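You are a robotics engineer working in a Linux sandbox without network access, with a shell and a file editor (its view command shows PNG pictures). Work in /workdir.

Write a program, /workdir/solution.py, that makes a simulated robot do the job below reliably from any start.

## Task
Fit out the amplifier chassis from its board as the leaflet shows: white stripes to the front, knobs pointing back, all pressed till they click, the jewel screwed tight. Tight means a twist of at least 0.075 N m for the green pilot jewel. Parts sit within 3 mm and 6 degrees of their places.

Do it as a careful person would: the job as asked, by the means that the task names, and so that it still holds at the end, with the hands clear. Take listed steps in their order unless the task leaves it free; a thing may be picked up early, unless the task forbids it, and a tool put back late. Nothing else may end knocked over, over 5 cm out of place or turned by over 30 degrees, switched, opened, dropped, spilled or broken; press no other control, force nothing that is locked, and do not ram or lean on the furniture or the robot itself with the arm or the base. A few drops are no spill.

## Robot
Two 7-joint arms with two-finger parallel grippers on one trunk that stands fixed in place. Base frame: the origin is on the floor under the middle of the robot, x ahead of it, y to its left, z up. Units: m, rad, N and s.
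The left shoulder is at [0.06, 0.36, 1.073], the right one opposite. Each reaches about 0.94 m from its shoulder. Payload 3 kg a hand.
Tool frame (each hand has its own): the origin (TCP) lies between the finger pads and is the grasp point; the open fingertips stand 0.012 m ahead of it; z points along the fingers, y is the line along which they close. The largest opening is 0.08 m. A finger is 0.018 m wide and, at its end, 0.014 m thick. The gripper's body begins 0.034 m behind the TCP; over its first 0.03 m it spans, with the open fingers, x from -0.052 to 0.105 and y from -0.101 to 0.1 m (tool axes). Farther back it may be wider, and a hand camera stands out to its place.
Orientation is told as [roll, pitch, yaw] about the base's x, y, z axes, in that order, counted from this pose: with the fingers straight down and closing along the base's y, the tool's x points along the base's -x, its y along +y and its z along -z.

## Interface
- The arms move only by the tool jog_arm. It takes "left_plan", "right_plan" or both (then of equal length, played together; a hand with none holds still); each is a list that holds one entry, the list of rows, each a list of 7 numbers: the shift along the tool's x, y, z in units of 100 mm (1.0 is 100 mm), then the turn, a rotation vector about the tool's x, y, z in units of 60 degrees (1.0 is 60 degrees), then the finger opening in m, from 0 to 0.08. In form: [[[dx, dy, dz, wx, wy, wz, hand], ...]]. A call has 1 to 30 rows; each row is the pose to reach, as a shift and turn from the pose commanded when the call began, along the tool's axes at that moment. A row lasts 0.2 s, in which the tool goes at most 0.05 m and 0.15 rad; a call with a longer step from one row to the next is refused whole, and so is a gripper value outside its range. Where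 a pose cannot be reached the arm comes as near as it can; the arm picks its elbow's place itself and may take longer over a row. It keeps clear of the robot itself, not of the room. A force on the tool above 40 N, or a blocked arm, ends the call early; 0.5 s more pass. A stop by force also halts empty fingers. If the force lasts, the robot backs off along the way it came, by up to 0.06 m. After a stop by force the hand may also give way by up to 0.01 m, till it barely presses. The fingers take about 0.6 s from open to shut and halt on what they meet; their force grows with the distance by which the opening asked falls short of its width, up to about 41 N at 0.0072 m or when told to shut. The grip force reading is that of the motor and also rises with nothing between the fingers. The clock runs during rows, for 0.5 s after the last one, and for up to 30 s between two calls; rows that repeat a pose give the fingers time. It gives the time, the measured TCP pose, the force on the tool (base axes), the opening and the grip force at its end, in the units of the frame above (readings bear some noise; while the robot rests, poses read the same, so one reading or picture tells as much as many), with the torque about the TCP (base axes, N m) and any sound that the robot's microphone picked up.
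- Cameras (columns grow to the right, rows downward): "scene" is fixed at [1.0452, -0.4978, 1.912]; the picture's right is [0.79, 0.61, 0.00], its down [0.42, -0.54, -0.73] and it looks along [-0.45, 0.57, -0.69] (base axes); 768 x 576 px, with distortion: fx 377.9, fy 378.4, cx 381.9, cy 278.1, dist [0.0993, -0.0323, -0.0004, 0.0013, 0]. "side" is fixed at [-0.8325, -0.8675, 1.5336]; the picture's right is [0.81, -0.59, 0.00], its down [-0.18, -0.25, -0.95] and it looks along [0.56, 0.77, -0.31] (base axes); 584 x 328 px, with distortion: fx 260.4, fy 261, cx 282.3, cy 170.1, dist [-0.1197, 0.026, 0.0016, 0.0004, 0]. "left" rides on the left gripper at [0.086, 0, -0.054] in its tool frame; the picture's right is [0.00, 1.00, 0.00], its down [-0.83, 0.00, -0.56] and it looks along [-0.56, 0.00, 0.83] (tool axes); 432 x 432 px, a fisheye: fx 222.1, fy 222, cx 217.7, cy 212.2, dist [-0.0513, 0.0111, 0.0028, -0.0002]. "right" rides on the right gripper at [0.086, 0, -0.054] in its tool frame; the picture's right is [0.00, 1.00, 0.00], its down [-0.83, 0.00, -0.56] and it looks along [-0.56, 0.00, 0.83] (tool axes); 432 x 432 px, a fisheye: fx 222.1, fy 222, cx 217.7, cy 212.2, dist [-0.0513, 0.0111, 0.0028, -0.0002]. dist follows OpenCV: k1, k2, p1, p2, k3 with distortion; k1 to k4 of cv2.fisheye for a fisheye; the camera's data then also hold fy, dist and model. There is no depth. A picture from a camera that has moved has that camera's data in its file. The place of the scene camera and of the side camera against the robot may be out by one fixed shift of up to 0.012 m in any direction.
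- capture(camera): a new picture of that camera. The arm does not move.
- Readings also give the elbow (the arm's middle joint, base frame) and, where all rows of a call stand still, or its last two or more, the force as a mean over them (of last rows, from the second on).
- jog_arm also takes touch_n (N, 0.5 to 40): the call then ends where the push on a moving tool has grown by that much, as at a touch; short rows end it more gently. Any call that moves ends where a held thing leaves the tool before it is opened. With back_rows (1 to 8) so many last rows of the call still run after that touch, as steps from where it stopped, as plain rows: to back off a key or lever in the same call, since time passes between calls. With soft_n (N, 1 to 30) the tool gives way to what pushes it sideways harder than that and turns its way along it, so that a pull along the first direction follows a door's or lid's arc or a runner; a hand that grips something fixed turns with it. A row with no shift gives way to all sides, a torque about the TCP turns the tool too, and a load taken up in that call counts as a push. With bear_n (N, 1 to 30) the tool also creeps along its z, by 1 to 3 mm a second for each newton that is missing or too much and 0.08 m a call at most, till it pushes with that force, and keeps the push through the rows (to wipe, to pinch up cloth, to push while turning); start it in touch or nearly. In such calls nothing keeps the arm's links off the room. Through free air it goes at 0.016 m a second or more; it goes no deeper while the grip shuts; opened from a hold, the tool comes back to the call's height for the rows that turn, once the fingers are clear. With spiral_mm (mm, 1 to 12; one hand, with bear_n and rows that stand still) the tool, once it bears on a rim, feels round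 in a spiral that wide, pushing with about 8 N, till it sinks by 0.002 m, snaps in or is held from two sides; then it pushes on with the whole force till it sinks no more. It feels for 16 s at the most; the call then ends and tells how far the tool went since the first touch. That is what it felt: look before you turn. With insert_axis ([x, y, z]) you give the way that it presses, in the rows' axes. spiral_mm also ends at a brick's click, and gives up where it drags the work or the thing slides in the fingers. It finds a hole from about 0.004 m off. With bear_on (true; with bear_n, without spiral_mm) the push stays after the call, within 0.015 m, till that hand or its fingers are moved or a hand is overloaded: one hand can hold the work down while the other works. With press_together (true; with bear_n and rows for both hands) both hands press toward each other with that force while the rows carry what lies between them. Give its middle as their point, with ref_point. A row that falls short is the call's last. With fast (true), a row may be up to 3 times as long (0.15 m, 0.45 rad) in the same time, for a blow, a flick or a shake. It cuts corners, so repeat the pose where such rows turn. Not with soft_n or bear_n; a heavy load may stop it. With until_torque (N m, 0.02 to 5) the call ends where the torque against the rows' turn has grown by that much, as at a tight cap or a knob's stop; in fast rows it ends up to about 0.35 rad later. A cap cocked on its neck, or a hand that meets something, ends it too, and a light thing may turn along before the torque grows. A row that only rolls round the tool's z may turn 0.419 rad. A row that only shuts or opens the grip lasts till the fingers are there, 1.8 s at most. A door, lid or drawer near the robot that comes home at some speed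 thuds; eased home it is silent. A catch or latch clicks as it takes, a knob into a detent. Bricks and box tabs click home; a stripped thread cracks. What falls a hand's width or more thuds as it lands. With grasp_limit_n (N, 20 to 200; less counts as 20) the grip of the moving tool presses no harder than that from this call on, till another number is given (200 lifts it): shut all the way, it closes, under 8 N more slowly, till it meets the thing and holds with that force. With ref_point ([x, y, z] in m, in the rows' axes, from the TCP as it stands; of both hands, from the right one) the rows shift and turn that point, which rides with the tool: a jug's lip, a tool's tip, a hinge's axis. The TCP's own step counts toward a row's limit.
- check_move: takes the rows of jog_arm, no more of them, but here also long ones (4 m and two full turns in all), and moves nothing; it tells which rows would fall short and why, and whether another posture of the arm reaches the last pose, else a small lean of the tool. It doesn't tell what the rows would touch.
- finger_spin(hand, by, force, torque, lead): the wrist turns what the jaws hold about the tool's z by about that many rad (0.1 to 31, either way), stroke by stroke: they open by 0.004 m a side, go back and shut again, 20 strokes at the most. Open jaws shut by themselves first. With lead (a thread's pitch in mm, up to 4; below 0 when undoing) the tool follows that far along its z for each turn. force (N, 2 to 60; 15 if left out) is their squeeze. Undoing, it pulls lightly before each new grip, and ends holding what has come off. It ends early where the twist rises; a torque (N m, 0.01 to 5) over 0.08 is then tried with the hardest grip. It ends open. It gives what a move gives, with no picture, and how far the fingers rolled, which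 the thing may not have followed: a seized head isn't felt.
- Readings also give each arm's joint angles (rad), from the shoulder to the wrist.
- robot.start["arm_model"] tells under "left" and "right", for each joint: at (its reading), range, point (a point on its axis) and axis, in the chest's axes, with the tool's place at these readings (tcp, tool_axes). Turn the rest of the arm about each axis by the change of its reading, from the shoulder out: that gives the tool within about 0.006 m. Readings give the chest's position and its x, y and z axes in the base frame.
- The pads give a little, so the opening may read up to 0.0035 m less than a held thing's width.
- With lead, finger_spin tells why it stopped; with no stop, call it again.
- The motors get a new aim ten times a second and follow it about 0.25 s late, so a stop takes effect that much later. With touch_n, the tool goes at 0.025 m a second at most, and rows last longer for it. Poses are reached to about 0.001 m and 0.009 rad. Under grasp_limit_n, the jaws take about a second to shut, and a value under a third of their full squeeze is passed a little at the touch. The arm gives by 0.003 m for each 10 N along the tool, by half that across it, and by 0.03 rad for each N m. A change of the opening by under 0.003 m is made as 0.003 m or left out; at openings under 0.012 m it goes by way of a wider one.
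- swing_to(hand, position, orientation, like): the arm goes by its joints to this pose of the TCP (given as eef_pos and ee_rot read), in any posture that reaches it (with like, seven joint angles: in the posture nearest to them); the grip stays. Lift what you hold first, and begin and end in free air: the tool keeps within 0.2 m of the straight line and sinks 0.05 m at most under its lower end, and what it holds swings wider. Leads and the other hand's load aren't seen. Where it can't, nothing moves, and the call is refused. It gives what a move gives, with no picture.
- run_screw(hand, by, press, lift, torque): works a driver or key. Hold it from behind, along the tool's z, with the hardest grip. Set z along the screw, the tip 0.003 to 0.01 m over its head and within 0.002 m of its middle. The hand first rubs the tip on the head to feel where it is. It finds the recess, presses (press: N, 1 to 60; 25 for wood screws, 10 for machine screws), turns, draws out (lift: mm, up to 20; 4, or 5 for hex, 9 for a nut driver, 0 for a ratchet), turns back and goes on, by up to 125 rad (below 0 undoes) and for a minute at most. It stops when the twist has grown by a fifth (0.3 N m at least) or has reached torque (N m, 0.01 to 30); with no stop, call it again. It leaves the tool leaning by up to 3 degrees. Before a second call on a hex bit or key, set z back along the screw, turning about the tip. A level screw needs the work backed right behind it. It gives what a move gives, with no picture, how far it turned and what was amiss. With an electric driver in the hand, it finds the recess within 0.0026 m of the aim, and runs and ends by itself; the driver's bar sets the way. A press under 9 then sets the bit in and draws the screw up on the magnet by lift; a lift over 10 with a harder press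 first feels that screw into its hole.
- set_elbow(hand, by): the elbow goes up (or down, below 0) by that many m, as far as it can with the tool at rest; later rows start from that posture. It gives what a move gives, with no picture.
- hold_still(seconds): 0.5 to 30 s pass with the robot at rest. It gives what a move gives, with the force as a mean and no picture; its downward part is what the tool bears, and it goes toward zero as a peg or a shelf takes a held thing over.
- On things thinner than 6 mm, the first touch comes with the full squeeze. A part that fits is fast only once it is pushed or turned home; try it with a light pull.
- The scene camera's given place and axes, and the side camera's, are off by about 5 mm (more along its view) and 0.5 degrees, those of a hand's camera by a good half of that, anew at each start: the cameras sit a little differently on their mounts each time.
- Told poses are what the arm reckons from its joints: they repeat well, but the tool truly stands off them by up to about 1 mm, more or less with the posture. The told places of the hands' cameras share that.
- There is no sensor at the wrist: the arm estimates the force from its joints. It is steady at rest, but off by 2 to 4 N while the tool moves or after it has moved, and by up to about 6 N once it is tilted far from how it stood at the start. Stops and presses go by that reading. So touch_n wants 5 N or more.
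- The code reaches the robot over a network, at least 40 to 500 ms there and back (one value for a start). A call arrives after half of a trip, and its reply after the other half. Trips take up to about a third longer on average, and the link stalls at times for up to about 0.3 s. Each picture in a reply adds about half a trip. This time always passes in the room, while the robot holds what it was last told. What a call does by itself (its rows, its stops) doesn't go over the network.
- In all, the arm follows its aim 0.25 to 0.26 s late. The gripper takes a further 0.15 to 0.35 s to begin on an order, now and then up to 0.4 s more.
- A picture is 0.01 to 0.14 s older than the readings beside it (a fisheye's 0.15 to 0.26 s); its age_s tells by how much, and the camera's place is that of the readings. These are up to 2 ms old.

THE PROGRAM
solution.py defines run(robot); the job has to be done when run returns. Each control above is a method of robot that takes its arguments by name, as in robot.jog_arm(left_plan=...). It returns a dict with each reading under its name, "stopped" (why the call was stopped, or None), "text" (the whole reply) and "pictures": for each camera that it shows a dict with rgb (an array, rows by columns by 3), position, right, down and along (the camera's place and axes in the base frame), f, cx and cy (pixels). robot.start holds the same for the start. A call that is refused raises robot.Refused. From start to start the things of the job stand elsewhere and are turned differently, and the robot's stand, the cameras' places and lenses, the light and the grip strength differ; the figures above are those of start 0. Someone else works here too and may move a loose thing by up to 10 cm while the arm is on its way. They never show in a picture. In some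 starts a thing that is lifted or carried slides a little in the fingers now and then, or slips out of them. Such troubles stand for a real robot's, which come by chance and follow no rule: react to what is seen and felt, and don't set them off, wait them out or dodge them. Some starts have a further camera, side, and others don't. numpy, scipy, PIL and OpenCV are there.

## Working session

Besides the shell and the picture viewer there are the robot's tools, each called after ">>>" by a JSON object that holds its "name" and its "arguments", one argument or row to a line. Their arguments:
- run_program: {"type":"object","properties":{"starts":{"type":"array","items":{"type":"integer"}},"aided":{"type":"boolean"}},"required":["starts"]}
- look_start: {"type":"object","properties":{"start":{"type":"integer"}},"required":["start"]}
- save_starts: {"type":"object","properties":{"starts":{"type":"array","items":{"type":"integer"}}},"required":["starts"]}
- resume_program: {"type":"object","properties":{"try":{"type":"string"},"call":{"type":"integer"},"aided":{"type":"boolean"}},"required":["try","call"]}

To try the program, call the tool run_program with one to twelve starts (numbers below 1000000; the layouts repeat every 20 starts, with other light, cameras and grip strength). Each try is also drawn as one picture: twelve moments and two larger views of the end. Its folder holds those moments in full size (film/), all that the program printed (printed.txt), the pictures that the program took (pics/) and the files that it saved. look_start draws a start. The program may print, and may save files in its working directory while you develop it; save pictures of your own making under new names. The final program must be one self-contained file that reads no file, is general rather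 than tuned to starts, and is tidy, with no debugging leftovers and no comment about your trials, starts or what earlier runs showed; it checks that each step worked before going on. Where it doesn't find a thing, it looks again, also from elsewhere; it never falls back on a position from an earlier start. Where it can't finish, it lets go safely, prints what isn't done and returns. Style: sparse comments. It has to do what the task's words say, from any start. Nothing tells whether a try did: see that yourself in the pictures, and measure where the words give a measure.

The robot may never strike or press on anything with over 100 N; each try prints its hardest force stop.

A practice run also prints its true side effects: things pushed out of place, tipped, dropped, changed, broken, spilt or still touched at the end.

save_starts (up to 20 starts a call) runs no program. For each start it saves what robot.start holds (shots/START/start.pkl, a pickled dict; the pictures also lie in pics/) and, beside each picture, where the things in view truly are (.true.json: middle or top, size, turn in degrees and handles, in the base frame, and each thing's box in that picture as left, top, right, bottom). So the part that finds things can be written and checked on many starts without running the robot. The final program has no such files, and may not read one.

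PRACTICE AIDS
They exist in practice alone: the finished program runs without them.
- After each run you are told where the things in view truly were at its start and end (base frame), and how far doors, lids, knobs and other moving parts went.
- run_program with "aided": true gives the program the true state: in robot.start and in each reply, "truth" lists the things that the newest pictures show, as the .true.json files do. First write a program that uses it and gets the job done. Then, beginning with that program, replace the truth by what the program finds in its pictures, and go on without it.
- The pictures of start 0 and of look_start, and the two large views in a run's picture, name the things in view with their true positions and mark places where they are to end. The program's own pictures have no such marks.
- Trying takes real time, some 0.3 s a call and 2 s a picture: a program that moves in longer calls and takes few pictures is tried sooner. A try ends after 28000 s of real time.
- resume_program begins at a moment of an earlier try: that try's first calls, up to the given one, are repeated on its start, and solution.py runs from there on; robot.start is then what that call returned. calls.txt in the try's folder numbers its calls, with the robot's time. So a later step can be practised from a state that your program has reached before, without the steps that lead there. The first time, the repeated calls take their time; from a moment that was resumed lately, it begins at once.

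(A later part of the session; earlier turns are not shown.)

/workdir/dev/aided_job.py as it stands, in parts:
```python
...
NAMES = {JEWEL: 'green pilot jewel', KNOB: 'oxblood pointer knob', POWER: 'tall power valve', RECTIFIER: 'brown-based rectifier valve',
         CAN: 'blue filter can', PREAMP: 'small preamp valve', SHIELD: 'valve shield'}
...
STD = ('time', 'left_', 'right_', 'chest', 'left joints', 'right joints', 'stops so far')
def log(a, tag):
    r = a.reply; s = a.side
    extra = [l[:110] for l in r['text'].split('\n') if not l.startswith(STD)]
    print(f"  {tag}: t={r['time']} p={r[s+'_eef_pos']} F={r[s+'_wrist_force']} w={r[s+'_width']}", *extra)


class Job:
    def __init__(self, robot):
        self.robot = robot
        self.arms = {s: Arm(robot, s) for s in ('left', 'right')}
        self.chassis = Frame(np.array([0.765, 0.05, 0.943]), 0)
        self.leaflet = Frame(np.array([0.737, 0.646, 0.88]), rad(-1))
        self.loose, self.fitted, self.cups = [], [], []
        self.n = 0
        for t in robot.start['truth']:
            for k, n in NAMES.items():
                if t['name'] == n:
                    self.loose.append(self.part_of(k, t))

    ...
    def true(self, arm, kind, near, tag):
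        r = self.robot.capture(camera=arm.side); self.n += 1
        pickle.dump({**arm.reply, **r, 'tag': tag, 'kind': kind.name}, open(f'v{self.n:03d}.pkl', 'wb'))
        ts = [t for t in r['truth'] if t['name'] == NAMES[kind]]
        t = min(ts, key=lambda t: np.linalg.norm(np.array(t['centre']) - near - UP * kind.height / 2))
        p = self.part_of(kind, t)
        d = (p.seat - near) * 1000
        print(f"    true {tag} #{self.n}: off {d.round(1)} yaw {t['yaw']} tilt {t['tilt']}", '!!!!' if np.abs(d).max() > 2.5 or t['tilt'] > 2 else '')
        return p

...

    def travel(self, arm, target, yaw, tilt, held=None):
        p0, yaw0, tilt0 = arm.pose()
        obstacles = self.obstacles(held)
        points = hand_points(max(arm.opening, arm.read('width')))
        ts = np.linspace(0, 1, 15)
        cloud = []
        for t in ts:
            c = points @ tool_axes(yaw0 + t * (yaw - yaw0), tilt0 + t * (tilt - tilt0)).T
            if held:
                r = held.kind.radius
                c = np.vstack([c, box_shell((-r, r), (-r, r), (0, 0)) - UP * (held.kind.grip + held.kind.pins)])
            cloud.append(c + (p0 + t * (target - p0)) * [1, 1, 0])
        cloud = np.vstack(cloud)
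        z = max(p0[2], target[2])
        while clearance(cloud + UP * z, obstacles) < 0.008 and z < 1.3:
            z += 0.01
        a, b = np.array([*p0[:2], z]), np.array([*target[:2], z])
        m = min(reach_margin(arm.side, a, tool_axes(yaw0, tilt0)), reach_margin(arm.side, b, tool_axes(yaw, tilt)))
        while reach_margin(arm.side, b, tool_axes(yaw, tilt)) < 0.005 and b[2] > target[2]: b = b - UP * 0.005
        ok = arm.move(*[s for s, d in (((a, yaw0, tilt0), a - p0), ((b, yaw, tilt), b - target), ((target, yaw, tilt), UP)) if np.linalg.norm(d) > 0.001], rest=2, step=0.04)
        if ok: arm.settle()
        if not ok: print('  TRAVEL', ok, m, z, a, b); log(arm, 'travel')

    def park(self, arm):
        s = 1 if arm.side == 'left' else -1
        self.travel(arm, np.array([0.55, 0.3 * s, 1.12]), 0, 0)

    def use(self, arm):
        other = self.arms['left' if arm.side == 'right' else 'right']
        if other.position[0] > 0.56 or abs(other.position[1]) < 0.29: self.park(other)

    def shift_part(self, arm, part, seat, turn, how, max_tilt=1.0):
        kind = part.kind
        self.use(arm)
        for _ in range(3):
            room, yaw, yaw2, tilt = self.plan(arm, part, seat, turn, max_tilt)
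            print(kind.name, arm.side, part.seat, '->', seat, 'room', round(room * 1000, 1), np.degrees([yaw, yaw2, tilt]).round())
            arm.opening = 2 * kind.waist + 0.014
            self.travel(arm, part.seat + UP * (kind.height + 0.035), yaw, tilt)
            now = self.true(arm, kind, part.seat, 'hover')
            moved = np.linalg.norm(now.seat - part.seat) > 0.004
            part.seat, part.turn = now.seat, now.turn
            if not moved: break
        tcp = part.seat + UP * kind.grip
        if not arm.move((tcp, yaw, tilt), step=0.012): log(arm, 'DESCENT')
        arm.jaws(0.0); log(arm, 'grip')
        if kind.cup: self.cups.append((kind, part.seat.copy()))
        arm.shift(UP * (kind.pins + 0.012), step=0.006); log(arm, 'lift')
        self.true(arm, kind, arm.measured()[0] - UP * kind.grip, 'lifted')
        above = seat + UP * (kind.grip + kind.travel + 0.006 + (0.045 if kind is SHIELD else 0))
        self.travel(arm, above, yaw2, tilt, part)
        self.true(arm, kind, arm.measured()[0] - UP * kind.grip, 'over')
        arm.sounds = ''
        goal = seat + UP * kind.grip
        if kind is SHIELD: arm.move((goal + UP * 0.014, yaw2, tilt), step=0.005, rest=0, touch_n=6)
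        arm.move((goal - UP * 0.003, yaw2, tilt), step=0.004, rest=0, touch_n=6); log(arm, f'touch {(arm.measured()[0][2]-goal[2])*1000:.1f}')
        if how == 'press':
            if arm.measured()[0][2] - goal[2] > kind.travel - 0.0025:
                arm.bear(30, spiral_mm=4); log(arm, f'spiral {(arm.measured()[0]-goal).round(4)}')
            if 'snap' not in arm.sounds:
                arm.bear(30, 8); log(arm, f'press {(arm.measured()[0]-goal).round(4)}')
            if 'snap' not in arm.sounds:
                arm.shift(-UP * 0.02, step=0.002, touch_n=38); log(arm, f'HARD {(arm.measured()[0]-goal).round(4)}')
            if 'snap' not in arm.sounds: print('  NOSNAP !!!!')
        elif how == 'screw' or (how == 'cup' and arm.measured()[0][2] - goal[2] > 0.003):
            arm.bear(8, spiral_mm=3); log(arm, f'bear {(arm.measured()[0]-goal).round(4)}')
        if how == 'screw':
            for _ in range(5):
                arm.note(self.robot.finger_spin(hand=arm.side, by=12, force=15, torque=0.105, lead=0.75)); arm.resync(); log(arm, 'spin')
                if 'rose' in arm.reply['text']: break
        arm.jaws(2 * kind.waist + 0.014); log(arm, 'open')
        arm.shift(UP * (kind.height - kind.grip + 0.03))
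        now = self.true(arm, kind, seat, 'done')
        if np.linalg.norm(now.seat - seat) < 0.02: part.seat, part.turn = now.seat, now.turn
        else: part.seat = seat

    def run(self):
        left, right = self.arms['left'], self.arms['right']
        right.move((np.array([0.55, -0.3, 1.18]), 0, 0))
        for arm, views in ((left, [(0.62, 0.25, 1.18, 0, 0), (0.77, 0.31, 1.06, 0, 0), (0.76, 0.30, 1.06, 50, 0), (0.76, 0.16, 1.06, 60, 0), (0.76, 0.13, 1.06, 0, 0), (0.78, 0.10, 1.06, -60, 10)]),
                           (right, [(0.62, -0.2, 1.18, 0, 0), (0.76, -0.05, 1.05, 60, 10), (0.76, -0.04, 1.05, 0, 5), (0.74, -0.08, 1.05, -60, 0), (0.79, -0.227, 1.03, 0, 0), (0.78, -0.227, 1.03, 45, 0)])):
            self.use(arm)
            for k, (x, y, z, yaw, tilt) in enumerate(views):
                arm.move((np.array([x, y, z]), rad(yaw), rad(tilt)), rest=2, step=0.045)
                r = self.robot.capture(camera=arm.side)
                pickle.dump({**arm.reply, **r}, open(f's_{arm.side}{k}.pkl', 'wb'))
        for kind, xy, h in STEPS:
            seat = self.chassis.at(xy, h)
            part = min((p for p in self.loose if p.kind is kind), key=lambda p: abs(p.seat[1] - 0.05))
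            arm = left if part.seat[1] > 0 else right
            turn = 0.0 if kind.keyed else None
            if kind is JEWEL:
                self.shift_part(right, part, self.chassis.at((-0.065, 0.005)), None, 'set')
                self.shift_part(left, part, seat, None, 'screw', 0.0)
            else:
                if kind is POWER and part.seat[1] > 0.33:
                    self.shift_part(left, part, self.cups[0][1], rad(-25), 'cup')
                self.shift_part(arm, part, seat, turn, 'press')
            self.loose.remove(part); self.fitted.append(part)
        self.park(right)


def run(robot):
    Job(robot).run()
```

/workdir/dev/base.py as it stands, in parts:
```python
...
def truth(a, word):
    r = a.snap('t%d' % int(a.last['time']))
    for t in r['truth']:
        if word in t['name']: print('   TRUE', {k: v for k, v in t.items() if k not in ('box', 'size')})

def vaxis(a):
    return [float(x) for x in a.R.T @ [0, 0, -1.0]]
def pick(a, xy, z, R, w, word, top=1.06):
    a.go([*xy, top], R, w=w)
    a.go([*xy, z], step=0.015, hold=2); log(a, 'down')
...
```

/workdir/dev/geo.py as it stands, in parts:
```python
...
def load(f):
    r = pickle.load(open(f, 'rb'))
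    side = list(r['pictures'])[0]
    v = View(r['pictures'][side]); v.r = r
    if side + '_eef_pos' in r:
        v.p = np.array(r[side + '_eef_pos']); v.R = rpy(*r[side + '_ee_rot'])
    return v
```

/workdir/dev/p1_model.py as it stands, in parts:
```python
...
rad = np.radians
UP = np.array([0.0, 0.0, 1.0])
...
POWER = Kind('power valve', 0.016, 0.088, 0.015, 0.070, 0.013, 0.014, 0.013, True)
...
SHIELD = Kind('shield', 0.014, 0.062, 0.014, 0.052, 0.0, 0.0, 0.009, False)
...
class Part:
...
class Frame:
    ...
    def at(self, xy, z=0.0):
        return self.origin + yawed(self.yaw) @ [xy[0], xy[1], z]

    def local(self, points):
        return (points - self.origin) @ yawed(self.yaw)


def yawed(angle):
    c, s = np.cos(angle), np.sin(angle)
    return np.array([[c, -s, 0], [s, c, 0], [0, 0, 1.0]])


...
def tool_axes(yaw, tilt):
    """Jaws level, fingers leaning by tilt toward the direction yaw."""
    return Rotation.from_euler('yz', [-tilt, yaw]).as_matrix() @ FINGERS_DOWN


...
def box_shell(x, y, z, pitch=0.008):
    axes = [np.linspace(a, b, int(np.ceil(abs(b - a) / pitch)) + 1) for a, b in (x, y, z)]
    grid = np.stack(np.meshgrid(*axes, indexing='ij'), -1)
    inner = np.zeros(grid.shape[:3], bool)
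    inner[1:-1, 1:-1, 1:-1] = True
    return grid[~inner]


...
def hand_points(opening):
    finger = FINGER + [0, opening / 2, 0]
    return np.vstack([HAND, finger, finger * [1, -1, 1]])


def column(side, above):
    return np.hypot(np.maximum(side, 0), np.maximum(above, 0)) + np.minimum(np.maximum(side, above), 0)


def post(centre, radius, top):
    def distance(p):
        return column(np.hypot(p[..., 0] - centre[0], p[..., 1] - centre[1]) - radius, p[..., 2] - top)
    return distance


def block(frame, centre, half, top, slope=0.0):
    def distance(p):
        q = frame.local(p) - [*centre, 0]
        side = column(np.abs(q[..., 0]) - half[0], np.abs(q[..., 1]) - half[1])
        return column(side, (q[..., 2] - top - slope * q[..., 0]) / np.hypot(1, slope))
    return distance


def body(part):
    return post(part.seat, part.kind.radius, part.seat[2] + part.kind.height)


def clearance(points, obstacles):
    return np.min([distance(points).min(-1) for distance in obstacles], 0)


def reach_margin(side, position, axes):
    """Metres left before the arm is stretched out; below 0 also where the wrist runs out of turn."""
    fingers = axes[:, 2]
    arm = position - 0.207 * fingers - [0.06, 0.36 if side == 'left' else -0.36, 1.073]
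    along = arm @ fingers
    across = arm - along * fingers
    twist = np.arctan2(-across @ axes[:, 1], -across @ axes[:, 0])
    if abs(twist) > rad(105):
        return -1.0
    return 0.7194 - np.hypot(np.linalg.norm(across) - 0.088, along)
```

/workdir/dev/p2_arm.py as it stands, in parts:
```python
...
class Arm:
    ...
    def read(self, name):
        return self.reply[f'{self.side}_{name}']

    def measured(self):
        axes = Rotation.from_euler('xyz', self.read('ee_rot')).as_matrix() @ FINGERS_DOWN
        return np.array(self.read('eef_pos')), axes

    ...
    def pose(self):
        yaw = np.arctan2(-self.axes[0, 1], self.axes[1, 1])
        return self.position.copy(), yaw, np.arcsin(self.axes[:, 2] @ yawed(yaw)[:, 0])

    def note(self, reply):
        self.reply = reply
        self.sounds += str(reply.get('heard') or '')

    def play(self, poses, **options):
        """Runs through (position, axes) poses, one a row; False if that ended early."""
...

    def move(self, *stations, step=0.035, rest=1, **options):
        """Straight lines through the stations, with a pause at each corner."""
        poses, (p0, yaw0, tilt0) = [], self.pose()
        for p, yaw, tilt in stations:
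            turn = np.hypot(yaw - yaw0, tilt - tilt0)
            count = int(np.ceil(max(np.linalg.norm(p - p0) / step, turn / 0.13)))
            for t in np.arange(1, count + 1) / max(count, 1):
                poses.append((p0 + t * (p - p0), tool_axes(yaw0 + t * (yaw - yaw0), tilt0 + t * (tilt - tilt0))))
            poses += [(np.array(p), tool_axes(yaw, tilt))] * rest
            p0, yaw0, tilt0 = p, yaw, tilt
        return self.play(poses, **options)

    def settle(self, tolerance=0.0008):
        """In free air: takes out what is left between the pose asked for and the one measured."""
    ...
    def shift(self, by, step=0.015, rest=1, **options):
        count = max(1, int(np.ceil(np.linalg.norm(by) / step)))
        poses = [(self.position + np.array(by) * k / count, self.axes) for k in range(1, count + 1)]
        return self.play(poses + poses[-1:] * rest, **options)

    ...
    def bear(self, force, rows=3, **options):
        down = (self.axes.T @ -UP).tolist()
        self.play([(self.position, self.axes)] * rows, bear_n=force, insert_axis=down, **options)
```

View /tmp/m.png

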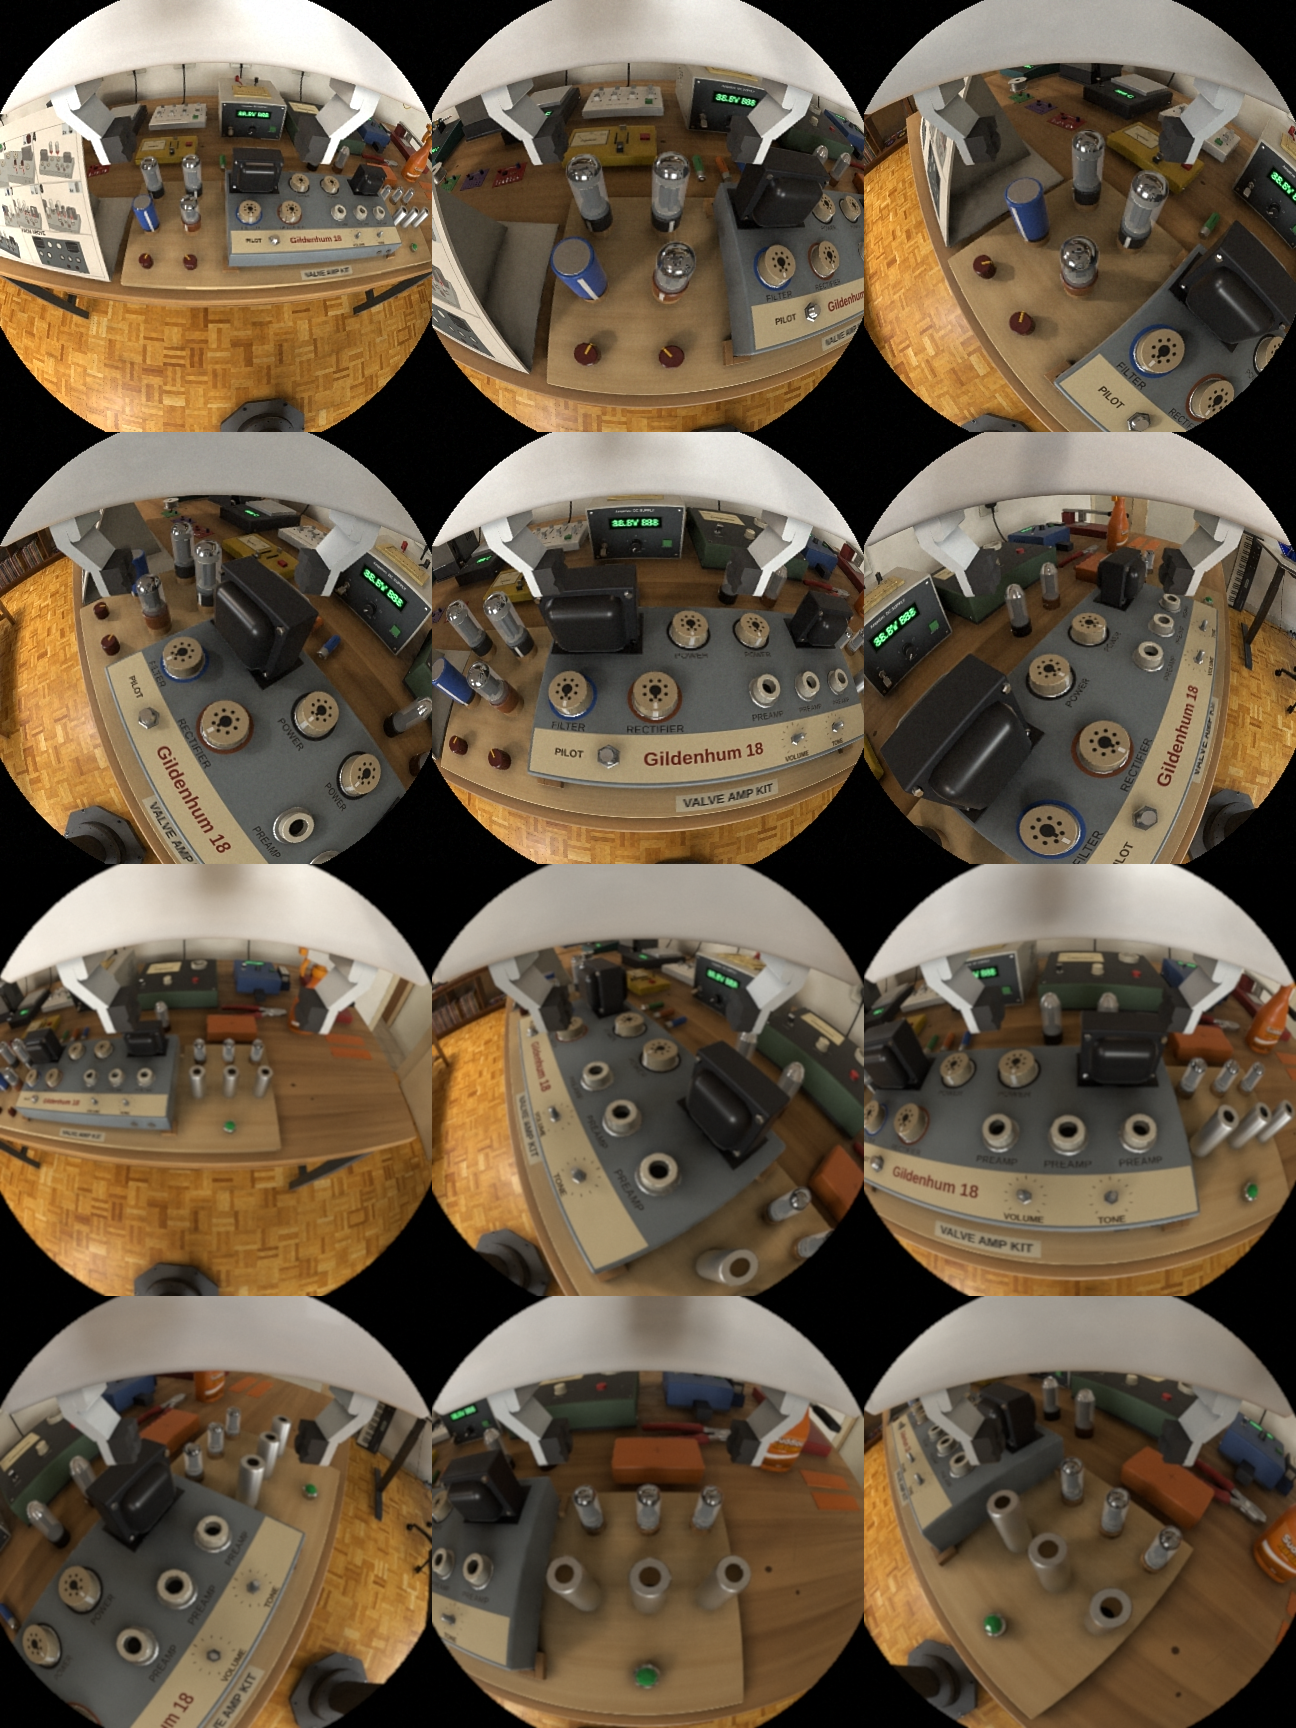

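```bash
cd /workdir && python3 - <<'E'
import pickle,glob,re
for d in ['runs/012_start2','runs/012_start1']:
  L=open(d+'/printed.txt').read().split('\n')
  for i,l in enumerate(L):
    m=re.search(r'true done #(\d+)',l)
    if m:
        r=pickle.load(open(f'{d}/v{int(m.group(1)):03d}.pkl','rb'))
        side=list(r['pictures'])[0]
        p=eval(re.search(r'p=(\[.*?\])',L[i-1]).group(1))
        q=r[side+'_eef_pos']
        print(r['kind'],L[i-2].split()[0],[round((b-a)*1000,1) for a,b in zip(p,q)], r[side+'_ee_rot'])
E
```

```text
jewel touch [-0.2, -0.3, 32.3] [0.005, -0.091, 0.003]
jewel spin: [-0.6, 0.0, 31.6] [0.009, -0.012, -0.899]
knob press [-0.3, -0.2, 14.0] [0.004, -0.173, -1.049]
knob NOSNAP [0.1, 0.1, 31.9] [-0.012, -0.177, 0.789]
power valve spiral [0.6, 0.8, 47.3] [-0.01, -0.349, -1.13]
power valve touch [-0.1, -0.2, 47.3] [0.004, -0.005, 1.134]
power valve spiral [0.1, -0.4, 47.4] [-0.016, -0.359, -0.775]
rectifier spiral [0.1, 0.1, 47.7] [0.009, -0.082, 0.002]
filter can spiral [1.3, -0.2, 42.2] [0.0, -0.003, 0.964]
preamp valve spiral [0.7, -0.3, 43.6] [0.005, -0.188, 0.695]
preamp valve spiral [0.3, 0.1, 42.6] [0.002, -0.01, 0.701]
preamp valve spiral [-1.0, 0.7, 43.2] [0.002, 0.0, 0.705]
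shield spiral [0.5, 0.3, 39.6] [-0.007, -0.089, 0.712]
shield spiral [0.2, 0.1, 40.4] [0.0, 0.007, 0.7]
shield spiral [1.2, 0.2, 39.7] [-0.007, -0.007, 0.7]
jewel touch [0.4, 0.0, 31.8] [-0.001, -0.091, 0.002]
jewel spin: [0.0, -0.8, 31.6] [0.026, -0.023, -0.948]
knob press [0.5, -1.2, 13.3] [0.002, -0.175, -1.042]
knob HARD [1.1, -0.5, 31.1] [-0.005, -0.175, 0.793]
power valve spiral [-0.5, 0.1, 48.5] [0.0, -0.358, -1.129]
power valve touch [-0.3, 0.1, 47.9] [-0.002, 0.002, 1.142]
power valve spiral [0.2, 0.0, 48.4] [-0.004, -0.354, -0.784]
rectifier press [-0.2, -0.7, 27.5] [-0.007, -0.086, -0.002]
filter can press [1.1, -0.5, 25.0] [-0.005, 0.0, 0.613]
preamp valve spiral [-0.1, 0.0, 42.4] [-0.049, -0.182, 0.64]
preamp valve spiral [-0.1, 0.2, 43.3] [0.0, 0.005, 0.7]
preamp valve spiral [-0.3, 0.5, 43.7] [0.015, -0.019, 0.695]
shield spiral [1.6, -1.1, 39.8] [0.012, -0.106, 0.681]
shield spiral [0.6, 0.2, 39.0] [0.03, -0.03, 0.681]
shield press [0.5, -0.9, 20.7] [-0.005, -0.004, 0.696]
```

```bash
cd /workdir && grep "preamp" -A10 runs/012_start1/printed.txt | cut -c1-330 | head -34; grep -h "touch\|spiral\|press \|HARD" runs/012_start[1-4]/printed.txt | awk '{print $1,$2,$3,$4,$5}' | sed 's/t=.*//' | tr '\n' ';' | cut -c1-4000
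```

```text
preamp valve right [ 0.825 -0.172  0.905] -> [0.747 0.025 0.956] room 12.3 [90. 40. 10.]
    true hover #37: off [0. 0. 0.] yaw -90.0 tilt 0 
  grip: t=288.4 p=[0.8248, -0.172, 0.9371] F=[1.1, -0.5, 0.3] w=0.021
  lift: t=290.1 p=[0.8252, -0.1721, 0.958] F=[-0.3, -0.7, -1.1] w=0.021
    true lifted #38: off [-0.2  0.1  0. ] yaw -90.0 tilt 0 
    true over #39: off [0.1 0.1 0.4] yaw -140.0 tilt 0 
  touch 7.7: t=296.1 p=[0.7471, 0.0249, 0.9957] F=[-0.1, -0.2, 1.1] w=0.021 stopped in row 4 (right hand): the force on the tool changed by as much as was asked; the commanded pose now l
  spiral [ 0.0031  0.0051 -0.0004]: t=310.1 p=[0.7501, 0.0301, 0.9876] F=[-3.2, 0.9, 2.6] w=0.021 the right tool went since the first touch: [0.0037, 0.0046, -0.0061] heard: snap stopped in row 3 (right hand): it sank and bears again, or is held from two sides; the commanded pose is now t
  open: t=311.3 p=[0.7508, 0.0303, 0.9871] F=[-0.4, 0.4, -0.7] w=0.035
    true done #40: off [2. 3. 3.] yaw -144.0 tilt 8 !!!!
preamp valve right [ 0.825 -0.227  0.905] -> [ 0.747 -0.03   0.956] room 13.3 [-40.  40.   0.]
    true hover #41: off [0. 0. 0.] yaw -90.0 tilt 0 
  grip: t=320.3 p=[0.8256, -0.2274, 0.9371] F=[0.1, -1.2, 1.0] w=0.0209
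  lift: t=322.0 p=[0.8251, -0.2272, 0.9566] F=[-0.1, 0.1, -0.1] w=0.0209
    true lifted #42: off [-0.1  0.2 -0.6] yaw -90.0 tilt 0 
    true over #43: off [-0.4 -1.  -0.2] yaw -10.0 tilt 0 
  touch 6.8: t=330.0 p=[0.7472, -0.0287, 0.9948] F=[1.7, 0.4, 4.0] w=0.0209 stopped in row 4 (right hand): the force on the tool changed by as much as was asked; the commanded pose now l
  spiral [ 0.0003  0.0015 -0.0004]: t=333.7 p=[0.7473, -0.0285, 0.9876] F=[-2.6, 0.8, 5.2] w=0.0209 the right tool went since the first touch: [0.0, 0.0002, -0.0069] heard: snap stopped in row 3 (right hand): it sank and bears again, or is held from two sides; the commanded pose is now t
  open: t=334.9 p=[0.748, -0.0285, 0.9867] F=[0.0, -0.9, 2.1] w=0.0349
    true done #44: off [ 0.  0. -0.] yaw -11.0 tilt 0 
preamp valve right [ 0.825 -0.282  0.905] -> [ 0.747 -0.085  0.956] room 13.3 [ 0. 40.  0.]
    true hover #45: off [0. 0. 0.] yaw -90.0 tilt 0 
  grip: t=343.2 p=[0.8252, -0.2828, 0.9369] F=[-1.7, -0.2, -0.2] w=0.021
  lift: t=344.8 p=[0.8254, -0.2823, 0.957] F=[-1.1, -0.4, -0.5] w=0.021
    true lifted #46: off [-0.4 -0.7  0. ] yaw -90.0 tilt 0 
    true over #47: off [ 0.  -0.1  0. ] yaw -50.0 tilt 0 
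  touch 6.2: t=351.4 p=[0.7466, -0.0837, 0.9942] F=[-1.3, 1.4, 2.7] w=0.021 stopped in row 4 (right hand): the force on the tool changed by as much as was asked; the commanded pose now l
  spiral [ 0.0002  0.001  -0.0013]: t=361.1 p=[0.7472, -0.084, 0.9867] F=[-1.2, 1.2, 4.1] w=0.021 the right tool went since the first touch: [0.0004, 0.0001, -0.0069] heard: snap stopped in row 3 (right hand): it sank and bears again, or is held from two sides; the commanded pose is now t
  open: t=362.3 p=[0.748, -0.0846, 0.9855] F=[-0.1, 0.7, 1.0] w=0.035
    true done #48: off [ 0.  0. -0.] yaw -50.0 tilt 1 
shield right [ 0.75  -0.172  0.895] -> [0.747 0.025 0.945] room 14.7 [60. 40.  5.]
touch -0.2: ;touch 1.0: ;bear [-0.0002 0. 0.0009]: ;touch 1.6: ;press [0.0003 0.0004 0.0002]: ;touch 2.1: ;press [-0.0007 0. 0.0016]: ;HARD [-0.001 0.0005 -0.0033]: ;touch 12.7: ;spiral [-0.0016 0.0008 0. ]:;touch 0.1: ;touch 12.4: ;spiral [-0.0009 -0.0002 -0.0005]: ;touch 5.1: ;press [ 0.0001 0.0009 -0.0014]:;touch 1.6: ;press [-0.0007 0.0004 0.0003]: ;touch 7.7: ;spiral [ 0.0031 0.0051 -0.0004]:;touch 6.8: ;spiral [ 0.0003 0.0015 -0.0004]:;touch 6.2: ;spiral [ 0.0002 0.001 -0.0013]:;touch 52.4: ;spiral [ 0.0017 0.0012 -0.0008]:;touch 9.9: ;spiral [ 0. 0.0009 -0.0018]:;touch 1.3: ;press [0.0001 0.0012 0. ]:;touch 0.4: ;touch 1.0: ;bear [-0.0002 -0.0004 0.0009]: ;touch 1.2: ;press [ 0.001 -0.0003 -0.0026]:;touch 8.5: ;press [-0.0003 -0.0003 0.0086]: ;HARD [ 0.0004 -0.0015 0.0087]:;touch 12.8: ;spiral [-0.0019 0.0018 0.0002]: ;touch 0.3: ;touch 12.4: ;spiral [-0.0022 0.0022 -0.0012]: ;touch 12.8: ;spiral [-0.0001 0.0021 -0.0009]: ;touch 12.2: ;spiral [-0.001 0.0032 -0.0004]: ;touch 6.0: ;spiral [-0.0018 0.0031 -0.0035]: ;touch 7.1: ;spiral [-0.0019 0.0032 -0.0007]: ;touch 7.3: ;spiral [-0.0026 0.0028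 -0.0027]: ;touch 12.9: ;spiral [-0.0026 0.0023 -0.0003]: ;touch 12.7: ;spiral [-0.002 0.0029 -0.0011]: ;touch 10.4: ;spiral [-0.0017 0.0034 0. ]:;touch -0.2: ;touch 1.3: ;bear [0.0002 0.0004 0.0012]: ;touch 2.7: ;press [0.0008 0.0001 0.0014]: ;HARD [ 0.0011 -0.0002 -0.0029]:;touch 1.9: ;press [ 0.0003 -0.0001 0.0005]:;touch 6.5: ;press [-0. -0.0001 -0.0001]: ;touch 0.1: ;touch 28.1: ;spiral [0.0045 0.0893 0.0282]: ;press [0.0051 0.0912 0.0269]: ;HARD [0.0063 0.0923 0.0269]: ;touch 11.1: ;spiral [ 0.001 0.0004 -0.0004]:;touch 1.3: ;press [ 0.0008 0.0001 -0.0001]:;touch 7.8: ;spiral [0.0019 0.0015 0.0003]: ;touch 6.3: ;spiral [0.0019 0.0015 0. ]:;touch 6.7: ;spiral [ 0.0003 -0.0003 0.0003]:;touch 1.7: ;press [0.0004 0.0001 0.0001]: ;touch 10.1: ;spiral [0.0004 0.0004 0.0003]: ;touch 10.1: ;spiral [0.0008 0.001 0.0004]: ;touch -0.2: ;touch 2.7: ;bear [-0.0001 0. 0.0004]: ;touch 1.5: ;press [ 0.001 -0.0003 0.;touch 12.0: ;spiral [-0.0001 0.0015 -0.0001]: ;touch 5.4: ;press [-0.0006 -0.0002 -0.0004]: ;touch 0.2: ;touch 12.2: ;spiral [-0.0028 0.0007 -0.0007]: ;touch 6.2: ;press [ 0.0016 0.0009 -0.0007]:;touch 1.7: ;press [0.0008 0.0011 0.0012]: ;HARD [0.0008 0.0009 0.0002]: ;touch 6.5: ;spiral [ 0.0012 -0.0009 0.001;touch 8.3: ;spiral [-0.0015 0.0018 0.0015]: ;touch 6.0: ;spiral [-0.0009 0.0011 -0.001 ]:;touch 10.3: ;spiral [0.0005 0.0011 0.0002]: ;touch 9.2: ;spiral [ 0.0001 0.0009 -0.0008]:;touch 9.8: ;spiral [ 0. 0.0011 -0.0005]:;
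```

```bash
cd /workdir && cp dev/aided_job.py dev/aided_job_v1.py && python3 - <<'E'
import re
s=open('dev/p1_model.py').read()
old=s[s.index('def post('):s.index('def reach_margin')]
new='''def post(centre, radius, top):
    """An obstacle tells how far points are beside it and above it."""
    def gaps(p):
        return np.hypot(p[..., 0] - centre[0], p[..., 1] - centre[1]) - radius, p[..., 2] - top
    return gaps


def block(frame, centre, half, top, slope=0.0):
    def gaps(p):
        q = frame.local(p) - [*centre, 0]
        side = column(np.abs(q[..., 0]) - half[0], np.abs(q[..., 1]) - half[1])
        return side, (q[..., 2] - top - slope * np.clip(q[..., 0], -half[0], half[0])) / np.hypot(1, slope)
    return gaps


def body(part):
    return post(part.seat, part.kind.radius, part.seat[2] + part.kind.height)


def clearance(points, obstacles):
    return min(column(*gaps(points)).min() for gaps in obstacles)


def clears(points, obstacles, beside, above):
    return not any(((side < beside) & (over < above)).any() for side, over in (gaps(points) for gaps in obstacles))


'''
open('dev/p1_model.py','w').write(s.replace(old,new))
j=open('dev/aided_job_v1.py').read()
j=j.replace('''def log(a, tag):''','''LOG = open('log.txt', 'w')
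def out(*a):
    print(*a, file=LOG, flush=True)
    if '!!!!' in ' '.join(map(str, a)): print(' '.join(map(str, a))[:130])
def log(a, tag):''').replace('    print(f"  {tag}','    out(f"  {tag}').replace('        print(f"    true','        out(f"    true').replace("            print(kind.name","            out(kind.name").replace("print('  NOSNAP","out('  NOSNAP")
old=j[j.index('    def travel('):j.index('    def park(')]
new='''    def travel(self, arm, target, yaw, tilt, held=None):
        p0, yaw0, tilt0 = arm.pose()
        obstacles = self.obstacles(held)
        points = hand_points(max(arm.opening, arm.read('width')))
        ts = np.linspace(0, 1, 21)
        axes = [tool_axes(yaw0 + t * (yaw - yaw0), tilt0 + t * (tilt - tilt0)) for t in ts]
        shapes = [points @ a.T for a in axes]
        if held:
            r = held.kind.radius
            shapes = [np.vstack([c, box_shell((-r, r), (-r, r), (0, 0)) - UP * (held.kind.grip + held.kind.pins)]) for c in shapes]
        best = None
        for bow in (0, 0.04, 0.08, 0.12):
            line = (p0 + ts[:, None] * (target - p0)) * [1, 1, 0] - np.outer(np.sin(np.pi * ts) ** 0.7, [bow, 0, 0])
            cloud = np.vstack([c + p for c, p in zip(shapes, line)])
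            z = max(p0[2], target[2])
            while not clears(cloud + UP * z, obstacles, 0.006, 0.012) and z < 1.3:
                z += 0.005
            margin = min(reach_margin(arm.side, p + UP * z, a) for p, a in zip(line, axes))
            cost = z + 0.3 * bow + 10 * max(0, 0.008 - margin)
            if best is None or cost < best[0]: best = cost, line + UP * z, margin, bow
        _, line, margin, bow = best
        if margin < 0.003 or bow: out('  route', round(margin, 4), bow, line[0], line[-1])
        length = np.linalg.norm(np.diff(line, axis=0), axis=1).sum()
        count = int(np.ceil(max(np.linalg.norm(np.diff(line, axis=0), axis=1).max() * 20 / 0.035, np.hypot(yaw - yaw0, tilt - tilt0) / 0.13, 1)))
        stations = [(np.array([np.interp(t, ts, line[:, k]) for k in range(3)]), yaw0 + t * (yaw - yaw0), tilt0 + t * (tilt - tilt0)) for t in np.arange(count + 1) / count]
        if line[0][2] > p0[2] + 0.001: stations.insert(0, stations[0])
        stations += [stations[-1]] + ([(target, yaw, tilt)] * 2 if line[-1][2] > target[2] + 0.001 else [])
        ok = arm.move(*stations, step=0.036)
        if ok: arm.settle()
        if not ok: out('  TRAVEL !!!!', ok, margin, line[0], line[-1]); log(arm, 'travel')

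'''
j=j.replace(old,new)
old=j[j.index("        arm.shift(UP * (kind.pins + 0.012)"):j.index("        elif how == 'screw' or")]
new='''        arm.shift(UP * (kind.pins + 0.012), step=0.006); log(arm, 'lift')
        lost = lambda: arm.read('width') < kind.waist
        self.true(arm, kind, arm.measured()[0] - UP * kind.grip, 'lifted')
        self.k += 1
        off = np.zeros(3)
        if how == 'press' or how == 'screw':
            off = 0.0007 * (self.k % 4) * yawed(self.k * 2.1)[:, 0]; out('  OFFSET', (off * 1000).round(1), round(np.linalg.norm(off) * 1000, 1))
        above = seat + off + UP * (kind.grip + kind.travel + 0.006 + (0.045 if kind is SHIELD else 0))
        if not lost(): self.travel(arm, above, yaw2, tilt, part)
        self.true(arm, kind, arm.measured()[0] - UP * kind.grip, 'over')
        arm.sounds = ''
        goal = seat + off + UP * kind.grip
        if kind is SHIELD and not lost(): arm.move((goal + UP * 0.014, yaw2, tilt), step=0.005, rest=0, touch_n=6)
        if not lost(): arm.move((goal - UP * 0.003, yaw2, tilt), step=0.004, rest=0, touch_n=6); log(arm, f'touch {(arm.measured()[0][2]-goal[2])*1000:.1f}')
        if lost():
            arm.note(self.robot.hold_still(seconds=2)); log(arm, 'LOST !!!!')
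            self.true(arm, kind, arm.measured()[0] - UP * kind.grip, 'lost')
            r = self.robot.capture(camera='scene'); pickle.dump(r, open(f'lost{self.n}.pkl', 'wb'))
            out('  lies !!!!', [(t['centre'], t.get('yaw'), t.get('tilt')) for t in r['truth'] if t['name'] == NAMES[kind]])
            arm.opening = 0.04
            arm.shift(UP * 0.02); part.seat = np.array([0, 0, 0.])
            return False
        rel = lambda: ((arm.measured()[0] - goal + off) * 1000).round(1)
        if how == 'press':
            if arm.measured()[0][2] - goal[2] > kind.travel - 0.0025:
                arm.shift(-UP * 0.02, step=0.0015, touch_n=14); log(arm, f'straight {rel()}')
            if 'snap' not in arm.sounds and arm.measured()[0][2] - goal[2] > kind.travel - 0.0025:
                arm.bear(30, spiral_mm=4); log(arm, f'spiral {rel()}')
            if 'snap' not in arm.sounds:
                arm.shift(-UP * 0.03, step=0.0015, touch_n=30); log(arm, f'press {rel()}')
            if 'snap' not in arm.sounds:
                arm.shift(-UP * 0.02, step=0.002, touch_n=38); log(arm, f'HARD {rel()}')
            if 'snap' not in arm.sounds: out('  NOSNAP !!!!', kind.name)
'''
j=j.replace(old,new)
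j=j.replace('''        arm.shift(UP * (kind.height - kind.grip + 0.03))
''','''        arm.shift(UP * (kind.height - kind.grip + 0.03)); arm.settle()
''').replace('''        else: part.seat = seat
''','''        else: part.seat = seat
        return True
''').replace("        self.n = 0\n","        self.n = 0; self.k = int(robot.start['pictures']['left']['cx'] * 10)\n")
j=j.replace('''        ts = [t for t in r['truth'] if t['name'] == NAMES[kind]]
''','''        for t in r['truth']:
            if t['name'] == 'amplifier chassis':
                o = np.array(t['centre']) + yawed(rad(t['yaw'] + 90)) @ [0.0015, 0, -0.011]
                if np.linalg.norm(o - self.chassis.origin) > 0.0016: out('  CHASSIS !!!!', t['centre'], t['yaw']); self.chassis = Frame(o, rad(t['yaw'] + 90))
        ts = [t for t in r['truth'] if t['name'] == NAMES[kind]]
        if not ts: out('   unseen !!!!', tag, kind.name); return Part(kind, near)
''').replace('''out(f"    true {tag} #''','''out(f"    true {tag} {kind.name} #''').replace("np.abs(d).max() > 2.5 or t['tilt'] > 2","np.abs(d).max() > 2.9 or t['tilt'] > 3")
j=j.replace('''                self.shift_part(right, part, self.chassis.at((-0.065, 0.005)), None, 'set')
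                self.shift_part(left,''','''                self.shift_part(right, part, self.chassis.at((-0.065, 0.005)), None, 'set') and self.shift_part(left,''')
j=j.replace('''                if kind is POWER and part.seat[1] > 0.33:
                    self.shift_part(left, part, self.cups[0][1], rad(-25), 'cup')
                self.shift_part(arm''','''                ok = True
                if kind is POWER and part.seat[1] > 0.33:
                    ok = self.shift_part(left, part, self.cups[0][1], rad(-25), 'cup')
                ok and self.shift_part(arm''')
open('dev/aided_job.py','w').write(j)
a=open('dev/p2_arm.py').read()
a=a.replace("step=0.035, rest=1, **options):\n        \"\"\"Straight lines through the stations, with a pause at each corner.\"\"\"","step=0.035, rest=1, **options):\n        \"\"\"Straight lines through the stations; one that is repeated makes a pause.\"\"\"")
a=a.replace('''            count = int(np.ceil(max(np.linalg.norm(p - p0) / step, turn / 0.13)))
            for t in np.arange(1, count + 1) / max(count, 1):''','''            count = int(np.ceil(max(np.linalg.norm(p - p0) / step, turn / 0.131, 1)))
            for t in np.arange(1, count + 1) / count:''').replace('''            poses += [(np.array(p), tool_axes(yaw, tilt))] * rest
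            p0, yaw0, tilt0 = p, yaw, tilt
        return self.play(poses, **options)''','''            p0, yaw0, tilt0 = p, yaw, tilt
        return self.play(poses + poses[-1:] * rest, **options)''')
open('dev/p2_arm.py','w').write(a)
E
cat dev/p1_model.py dev/p2_arm.py dev/aided_job.py > solution.py
cat > dev/mock.py <<'E'
"""kinematic stand-in, to catch plain errors before a real run"""
import pickle,numpy as np,sys,importlib.util,os
from scipy.spatial.transform import Rotation as R
D=np.diag([-1.,1,-1])
class Robot:
    class Refused(Exception): pass
    def __init__(s):
        s.start=pickle.load(open('/workdir/shots/0/start.pkl','rb'))
        import json,glob
        t=json.load(open(glob.glob('/workdir/shots/0/**/*scene*.true.json',recursive=True)[0])); s.truth=t if isinstance(t,list) else t['things']
        s.start['truth']=s.truth; s.r=dict(s.start); s.rows=0
    def jog_arm(s,**k):
        r=dict(s.r); r.update(stopped=None,text='',heard='snap' if k.get('touch_n',0)>20 else None)
        for side in('left','right'):
            if side+'_plan' in k:
                rows=np.array(k[side+'_plan'][0]); assert 1<=len(rows)<=30; s.rows+=len(rows)
                prev=np.zeros(7)
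                for row in rows:
                    assert np.linalg.norm(row[:3]-prev[:3])<=0.5,row
                    assert (R.from_rotvec(prev[3:6]*np.pi/3).inv()*R.from_rotvec(row[3:6]*np.pi/3)).magnitude()<=0.15; prev=row
                A=R.from_euler('xyz',r[side+'_ee_rot']).as_matrix()@D
                r[side+'_eef_pos']=list(np.array(r[side+'_eef_pos'])+A@row[:3]/10)
                r[side+'_ee_rot']=list(R.from_matrix(A@R.from_rotvec(row[3:6]*np.pi/3).as_matrix()@D).as_euler('xyz')); r[side+'_width']=max(row[6],0.025)
        s.r=r; return r
    def capture(s,camera): return dict(truth=s.truth,pictures={})
    def finger_spin(s,**k): return {**s.r,'text':'rose'}
    def hold_still(s,**k): return s.r
if __name__=='__main__':
    os.makedirs('/tmp/mock',exist_ok=True); os.chdir('/tmp/mock'); sys.path.insert(0,'/workdir')
    import solution; r=Robot(); solution.run(r); print(r.rows)
E
time python3 dev/mock.py | tail -3; grep -h "route\|room" /tmp/mock/log.txt | cut -c1-160 | head -40
```

```text
    true over shield #60: off [   3.  -87. -110.] yaw -90.0 tilt 0 !!!!
    true done shield #61: off [  3. -87. -50.] yaw -90.0 tilt 0 !!!!
1288
jewel right [ 0.68  -0.225  0.895] -> [0.7   0.055 0.943] room 2.3 [20.  0.  5.]
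jewel left [0.7   0.055 0.943] -> [0.697 0.16  0.948] room 3.0 [0. 0. 0.]
jewel left [ 0.68  -0.225  0.895] -> [0.697 0.16  0.948] room 4.2 [ 0.  0. 30.]
knob left [0.68  0.29  0.895] -> [0.697 0.    0.945] room 5.1 [-20. -60.  10.]
knob left [0.68  0.365 0.895] -> [ 0.697 -0.06   0.945] room 5.1 [20. 45. 10.]
  route 0.0992 0.04 [0.697 0.    0.97 ] [0.68  0.365 0.97 ]
power valve left [0.825 0.29  0.909] -> [0.817 0.09  0.957] room 12.2 [-50. -65.  20.]
power valve left [0.825 0.365 0.909] -> [0.825 0.29  0.909] room 12.2 [70. 65.  0.]
power valve left [0.825 0.29  0.909] -> [0.817 0.02  0.957] room 3.7 [-30. -45.  25.]
  route 0.0336 0.12 [0.825 0.29  1.076] [0.817 0.02  1.076]
rectifier left [0.75  0.29  0.909] -> [0.747 0.125 0.957] room 12.4 [-30.  -0.   0.]
filter can left [0.75  0.365 0.909] -> [0.747 0.195 0.957] room 8.3 [60. 35.  0.]
preamp valve right [ 0.825 -0.172  0.905] -> [0.747 0.025 0.956] room 12.3 [90. 40. 10.]
  route -0.0155 0 [ 0.55 -0.3   1.12] [ 0.825 -0.172  1.12 ]
  route 0.0105 0.04 [ 0.825 -0.172  1.026] [0.74900088 0.02436246 1.026     ]
preamp valve right [ 0.825 -0.227  0.905] -> [ 0.747 -0.03   0.956] room 13.3 [-40.  40.   0.]
  route 0.0158 0.04 [ 0.825 -0.227  1.011] [ 0.747 -0.03   1.011]
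preamp valve right [ 0.825 -0.282  0.905] -> [ 0.747 -0.085  0.956] room 13.3 [ 0. 40.  0.]
  route 0.0258 0.08 [ 0.747 -0.03   0.998] [ 0.825 -0.282  0.998]
shield right [ 0.75  -0.172  0.895] -> [0.747 0.025 0.945] room 15.3 [60. 40.  5.]
  route 0.0548 0.04 [ 0.74648779 -0.08547712  0.998     ] [ 0.75  -0.172  0.998]
shield right [ 0.75  -0.227  0.895] -> [ 0.747 -0.03   0.945] room 13.1 [-40.  40.   0.]
shield right [ 0.75  -0.282  0.895] -> [ 0.747 -0.085  0.945] room 13.1 [ 0. 40.  0.]
real	0m8.439s
user	0m7.489s
sys	0m0.588s
```

```bash
cd /workdir && python3 - <<'E'
j=open('dev/aided_job.py').read()
old=j[j.index("            line = (p0 + ts[:, None]"):j.index("        _, line, margin, bow = best")]
new='''            line = p0 + ts[:, None] * (target - p0) - np.outer(np.sin(np.pi * ts) ** 0.7, [bow, 0, 0])
            z = line[:, 2].min()
            while not clears(np.vstack([c + p for c, p in zip(shapes, line)]), obstacles, 0.006, 0.012) and z < 1.3:
                z += 0.005
                line[:, 2] = np.maximum(line[:, 2], z)
            margin = min(reach_margin(arm.side, p, a) for p, a in zip(line, axes))
            cost = z + 0.4 * bow + 10 * max(0, 0.008 - margin)
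            if best is None or cost < best[0]: best = cost, line, margin, bow
'''
j=j.replace(old,new)
open('dev/aided_job.py','w').write(j)
E
cat dev/p1_model.py dev/p2_arm.py dev/aided_job.py > solution.py; time python3 dev/mock.py | tail -1; grep -h "route" /tmp/mock/log.txt | cut -c1-160 | head -40
```

```text
1275
  route 0.0547 0.04 [ 0.78  -0.227  1.03 ] [ 0.68  -0.225  0.947]
  route 0.0215 0.04 [0.7   0.055 0.995] [ 0.68  -0.225  0.947]
  route 0.022 0.08 [ 0.68  -0.225  0.922] [0.6966441  0.16206962 0.974     ]
  route 0.213 0.04 [0.6966441  0.16206962 0.992     ] [0.68  0.29  0.948]
  route 0.0988 0.04 [0.697 0.    0.973] [0.68  0.365 0.973]
  route 0.0397 0.08 [ 0.69765944 -0.06023482  0.99      ] [0.825 0.29  1.032]
  route 0.0341 0.12 [0.825 0.29  1.074] [0.817 0.02  1.074]
  route 0.0103 0.04 [ 0.825 -0.172  1.027] [0.74900088 0.02436246 1.027     ]
  route 0.0156 0.04 [ 0.825 -0.227  1.012] [ 0.747 -0.03   1.012]
  route 0.0281 0.08 [ 0.747 -0.03   0.998] [ 0.825 -0.282  0.985]
  route 0.0548 0.04 [ 0.74648779 -0.08547712  0.998     ] [ 0.75  -0.172  0.992]
  route 0.053 0.04 [ 0.747 -0.085  1.004] [ 0.55 -0.3   1.12]
real	0m10.730s
user	0m9.764s
sys	0m1.022s
```

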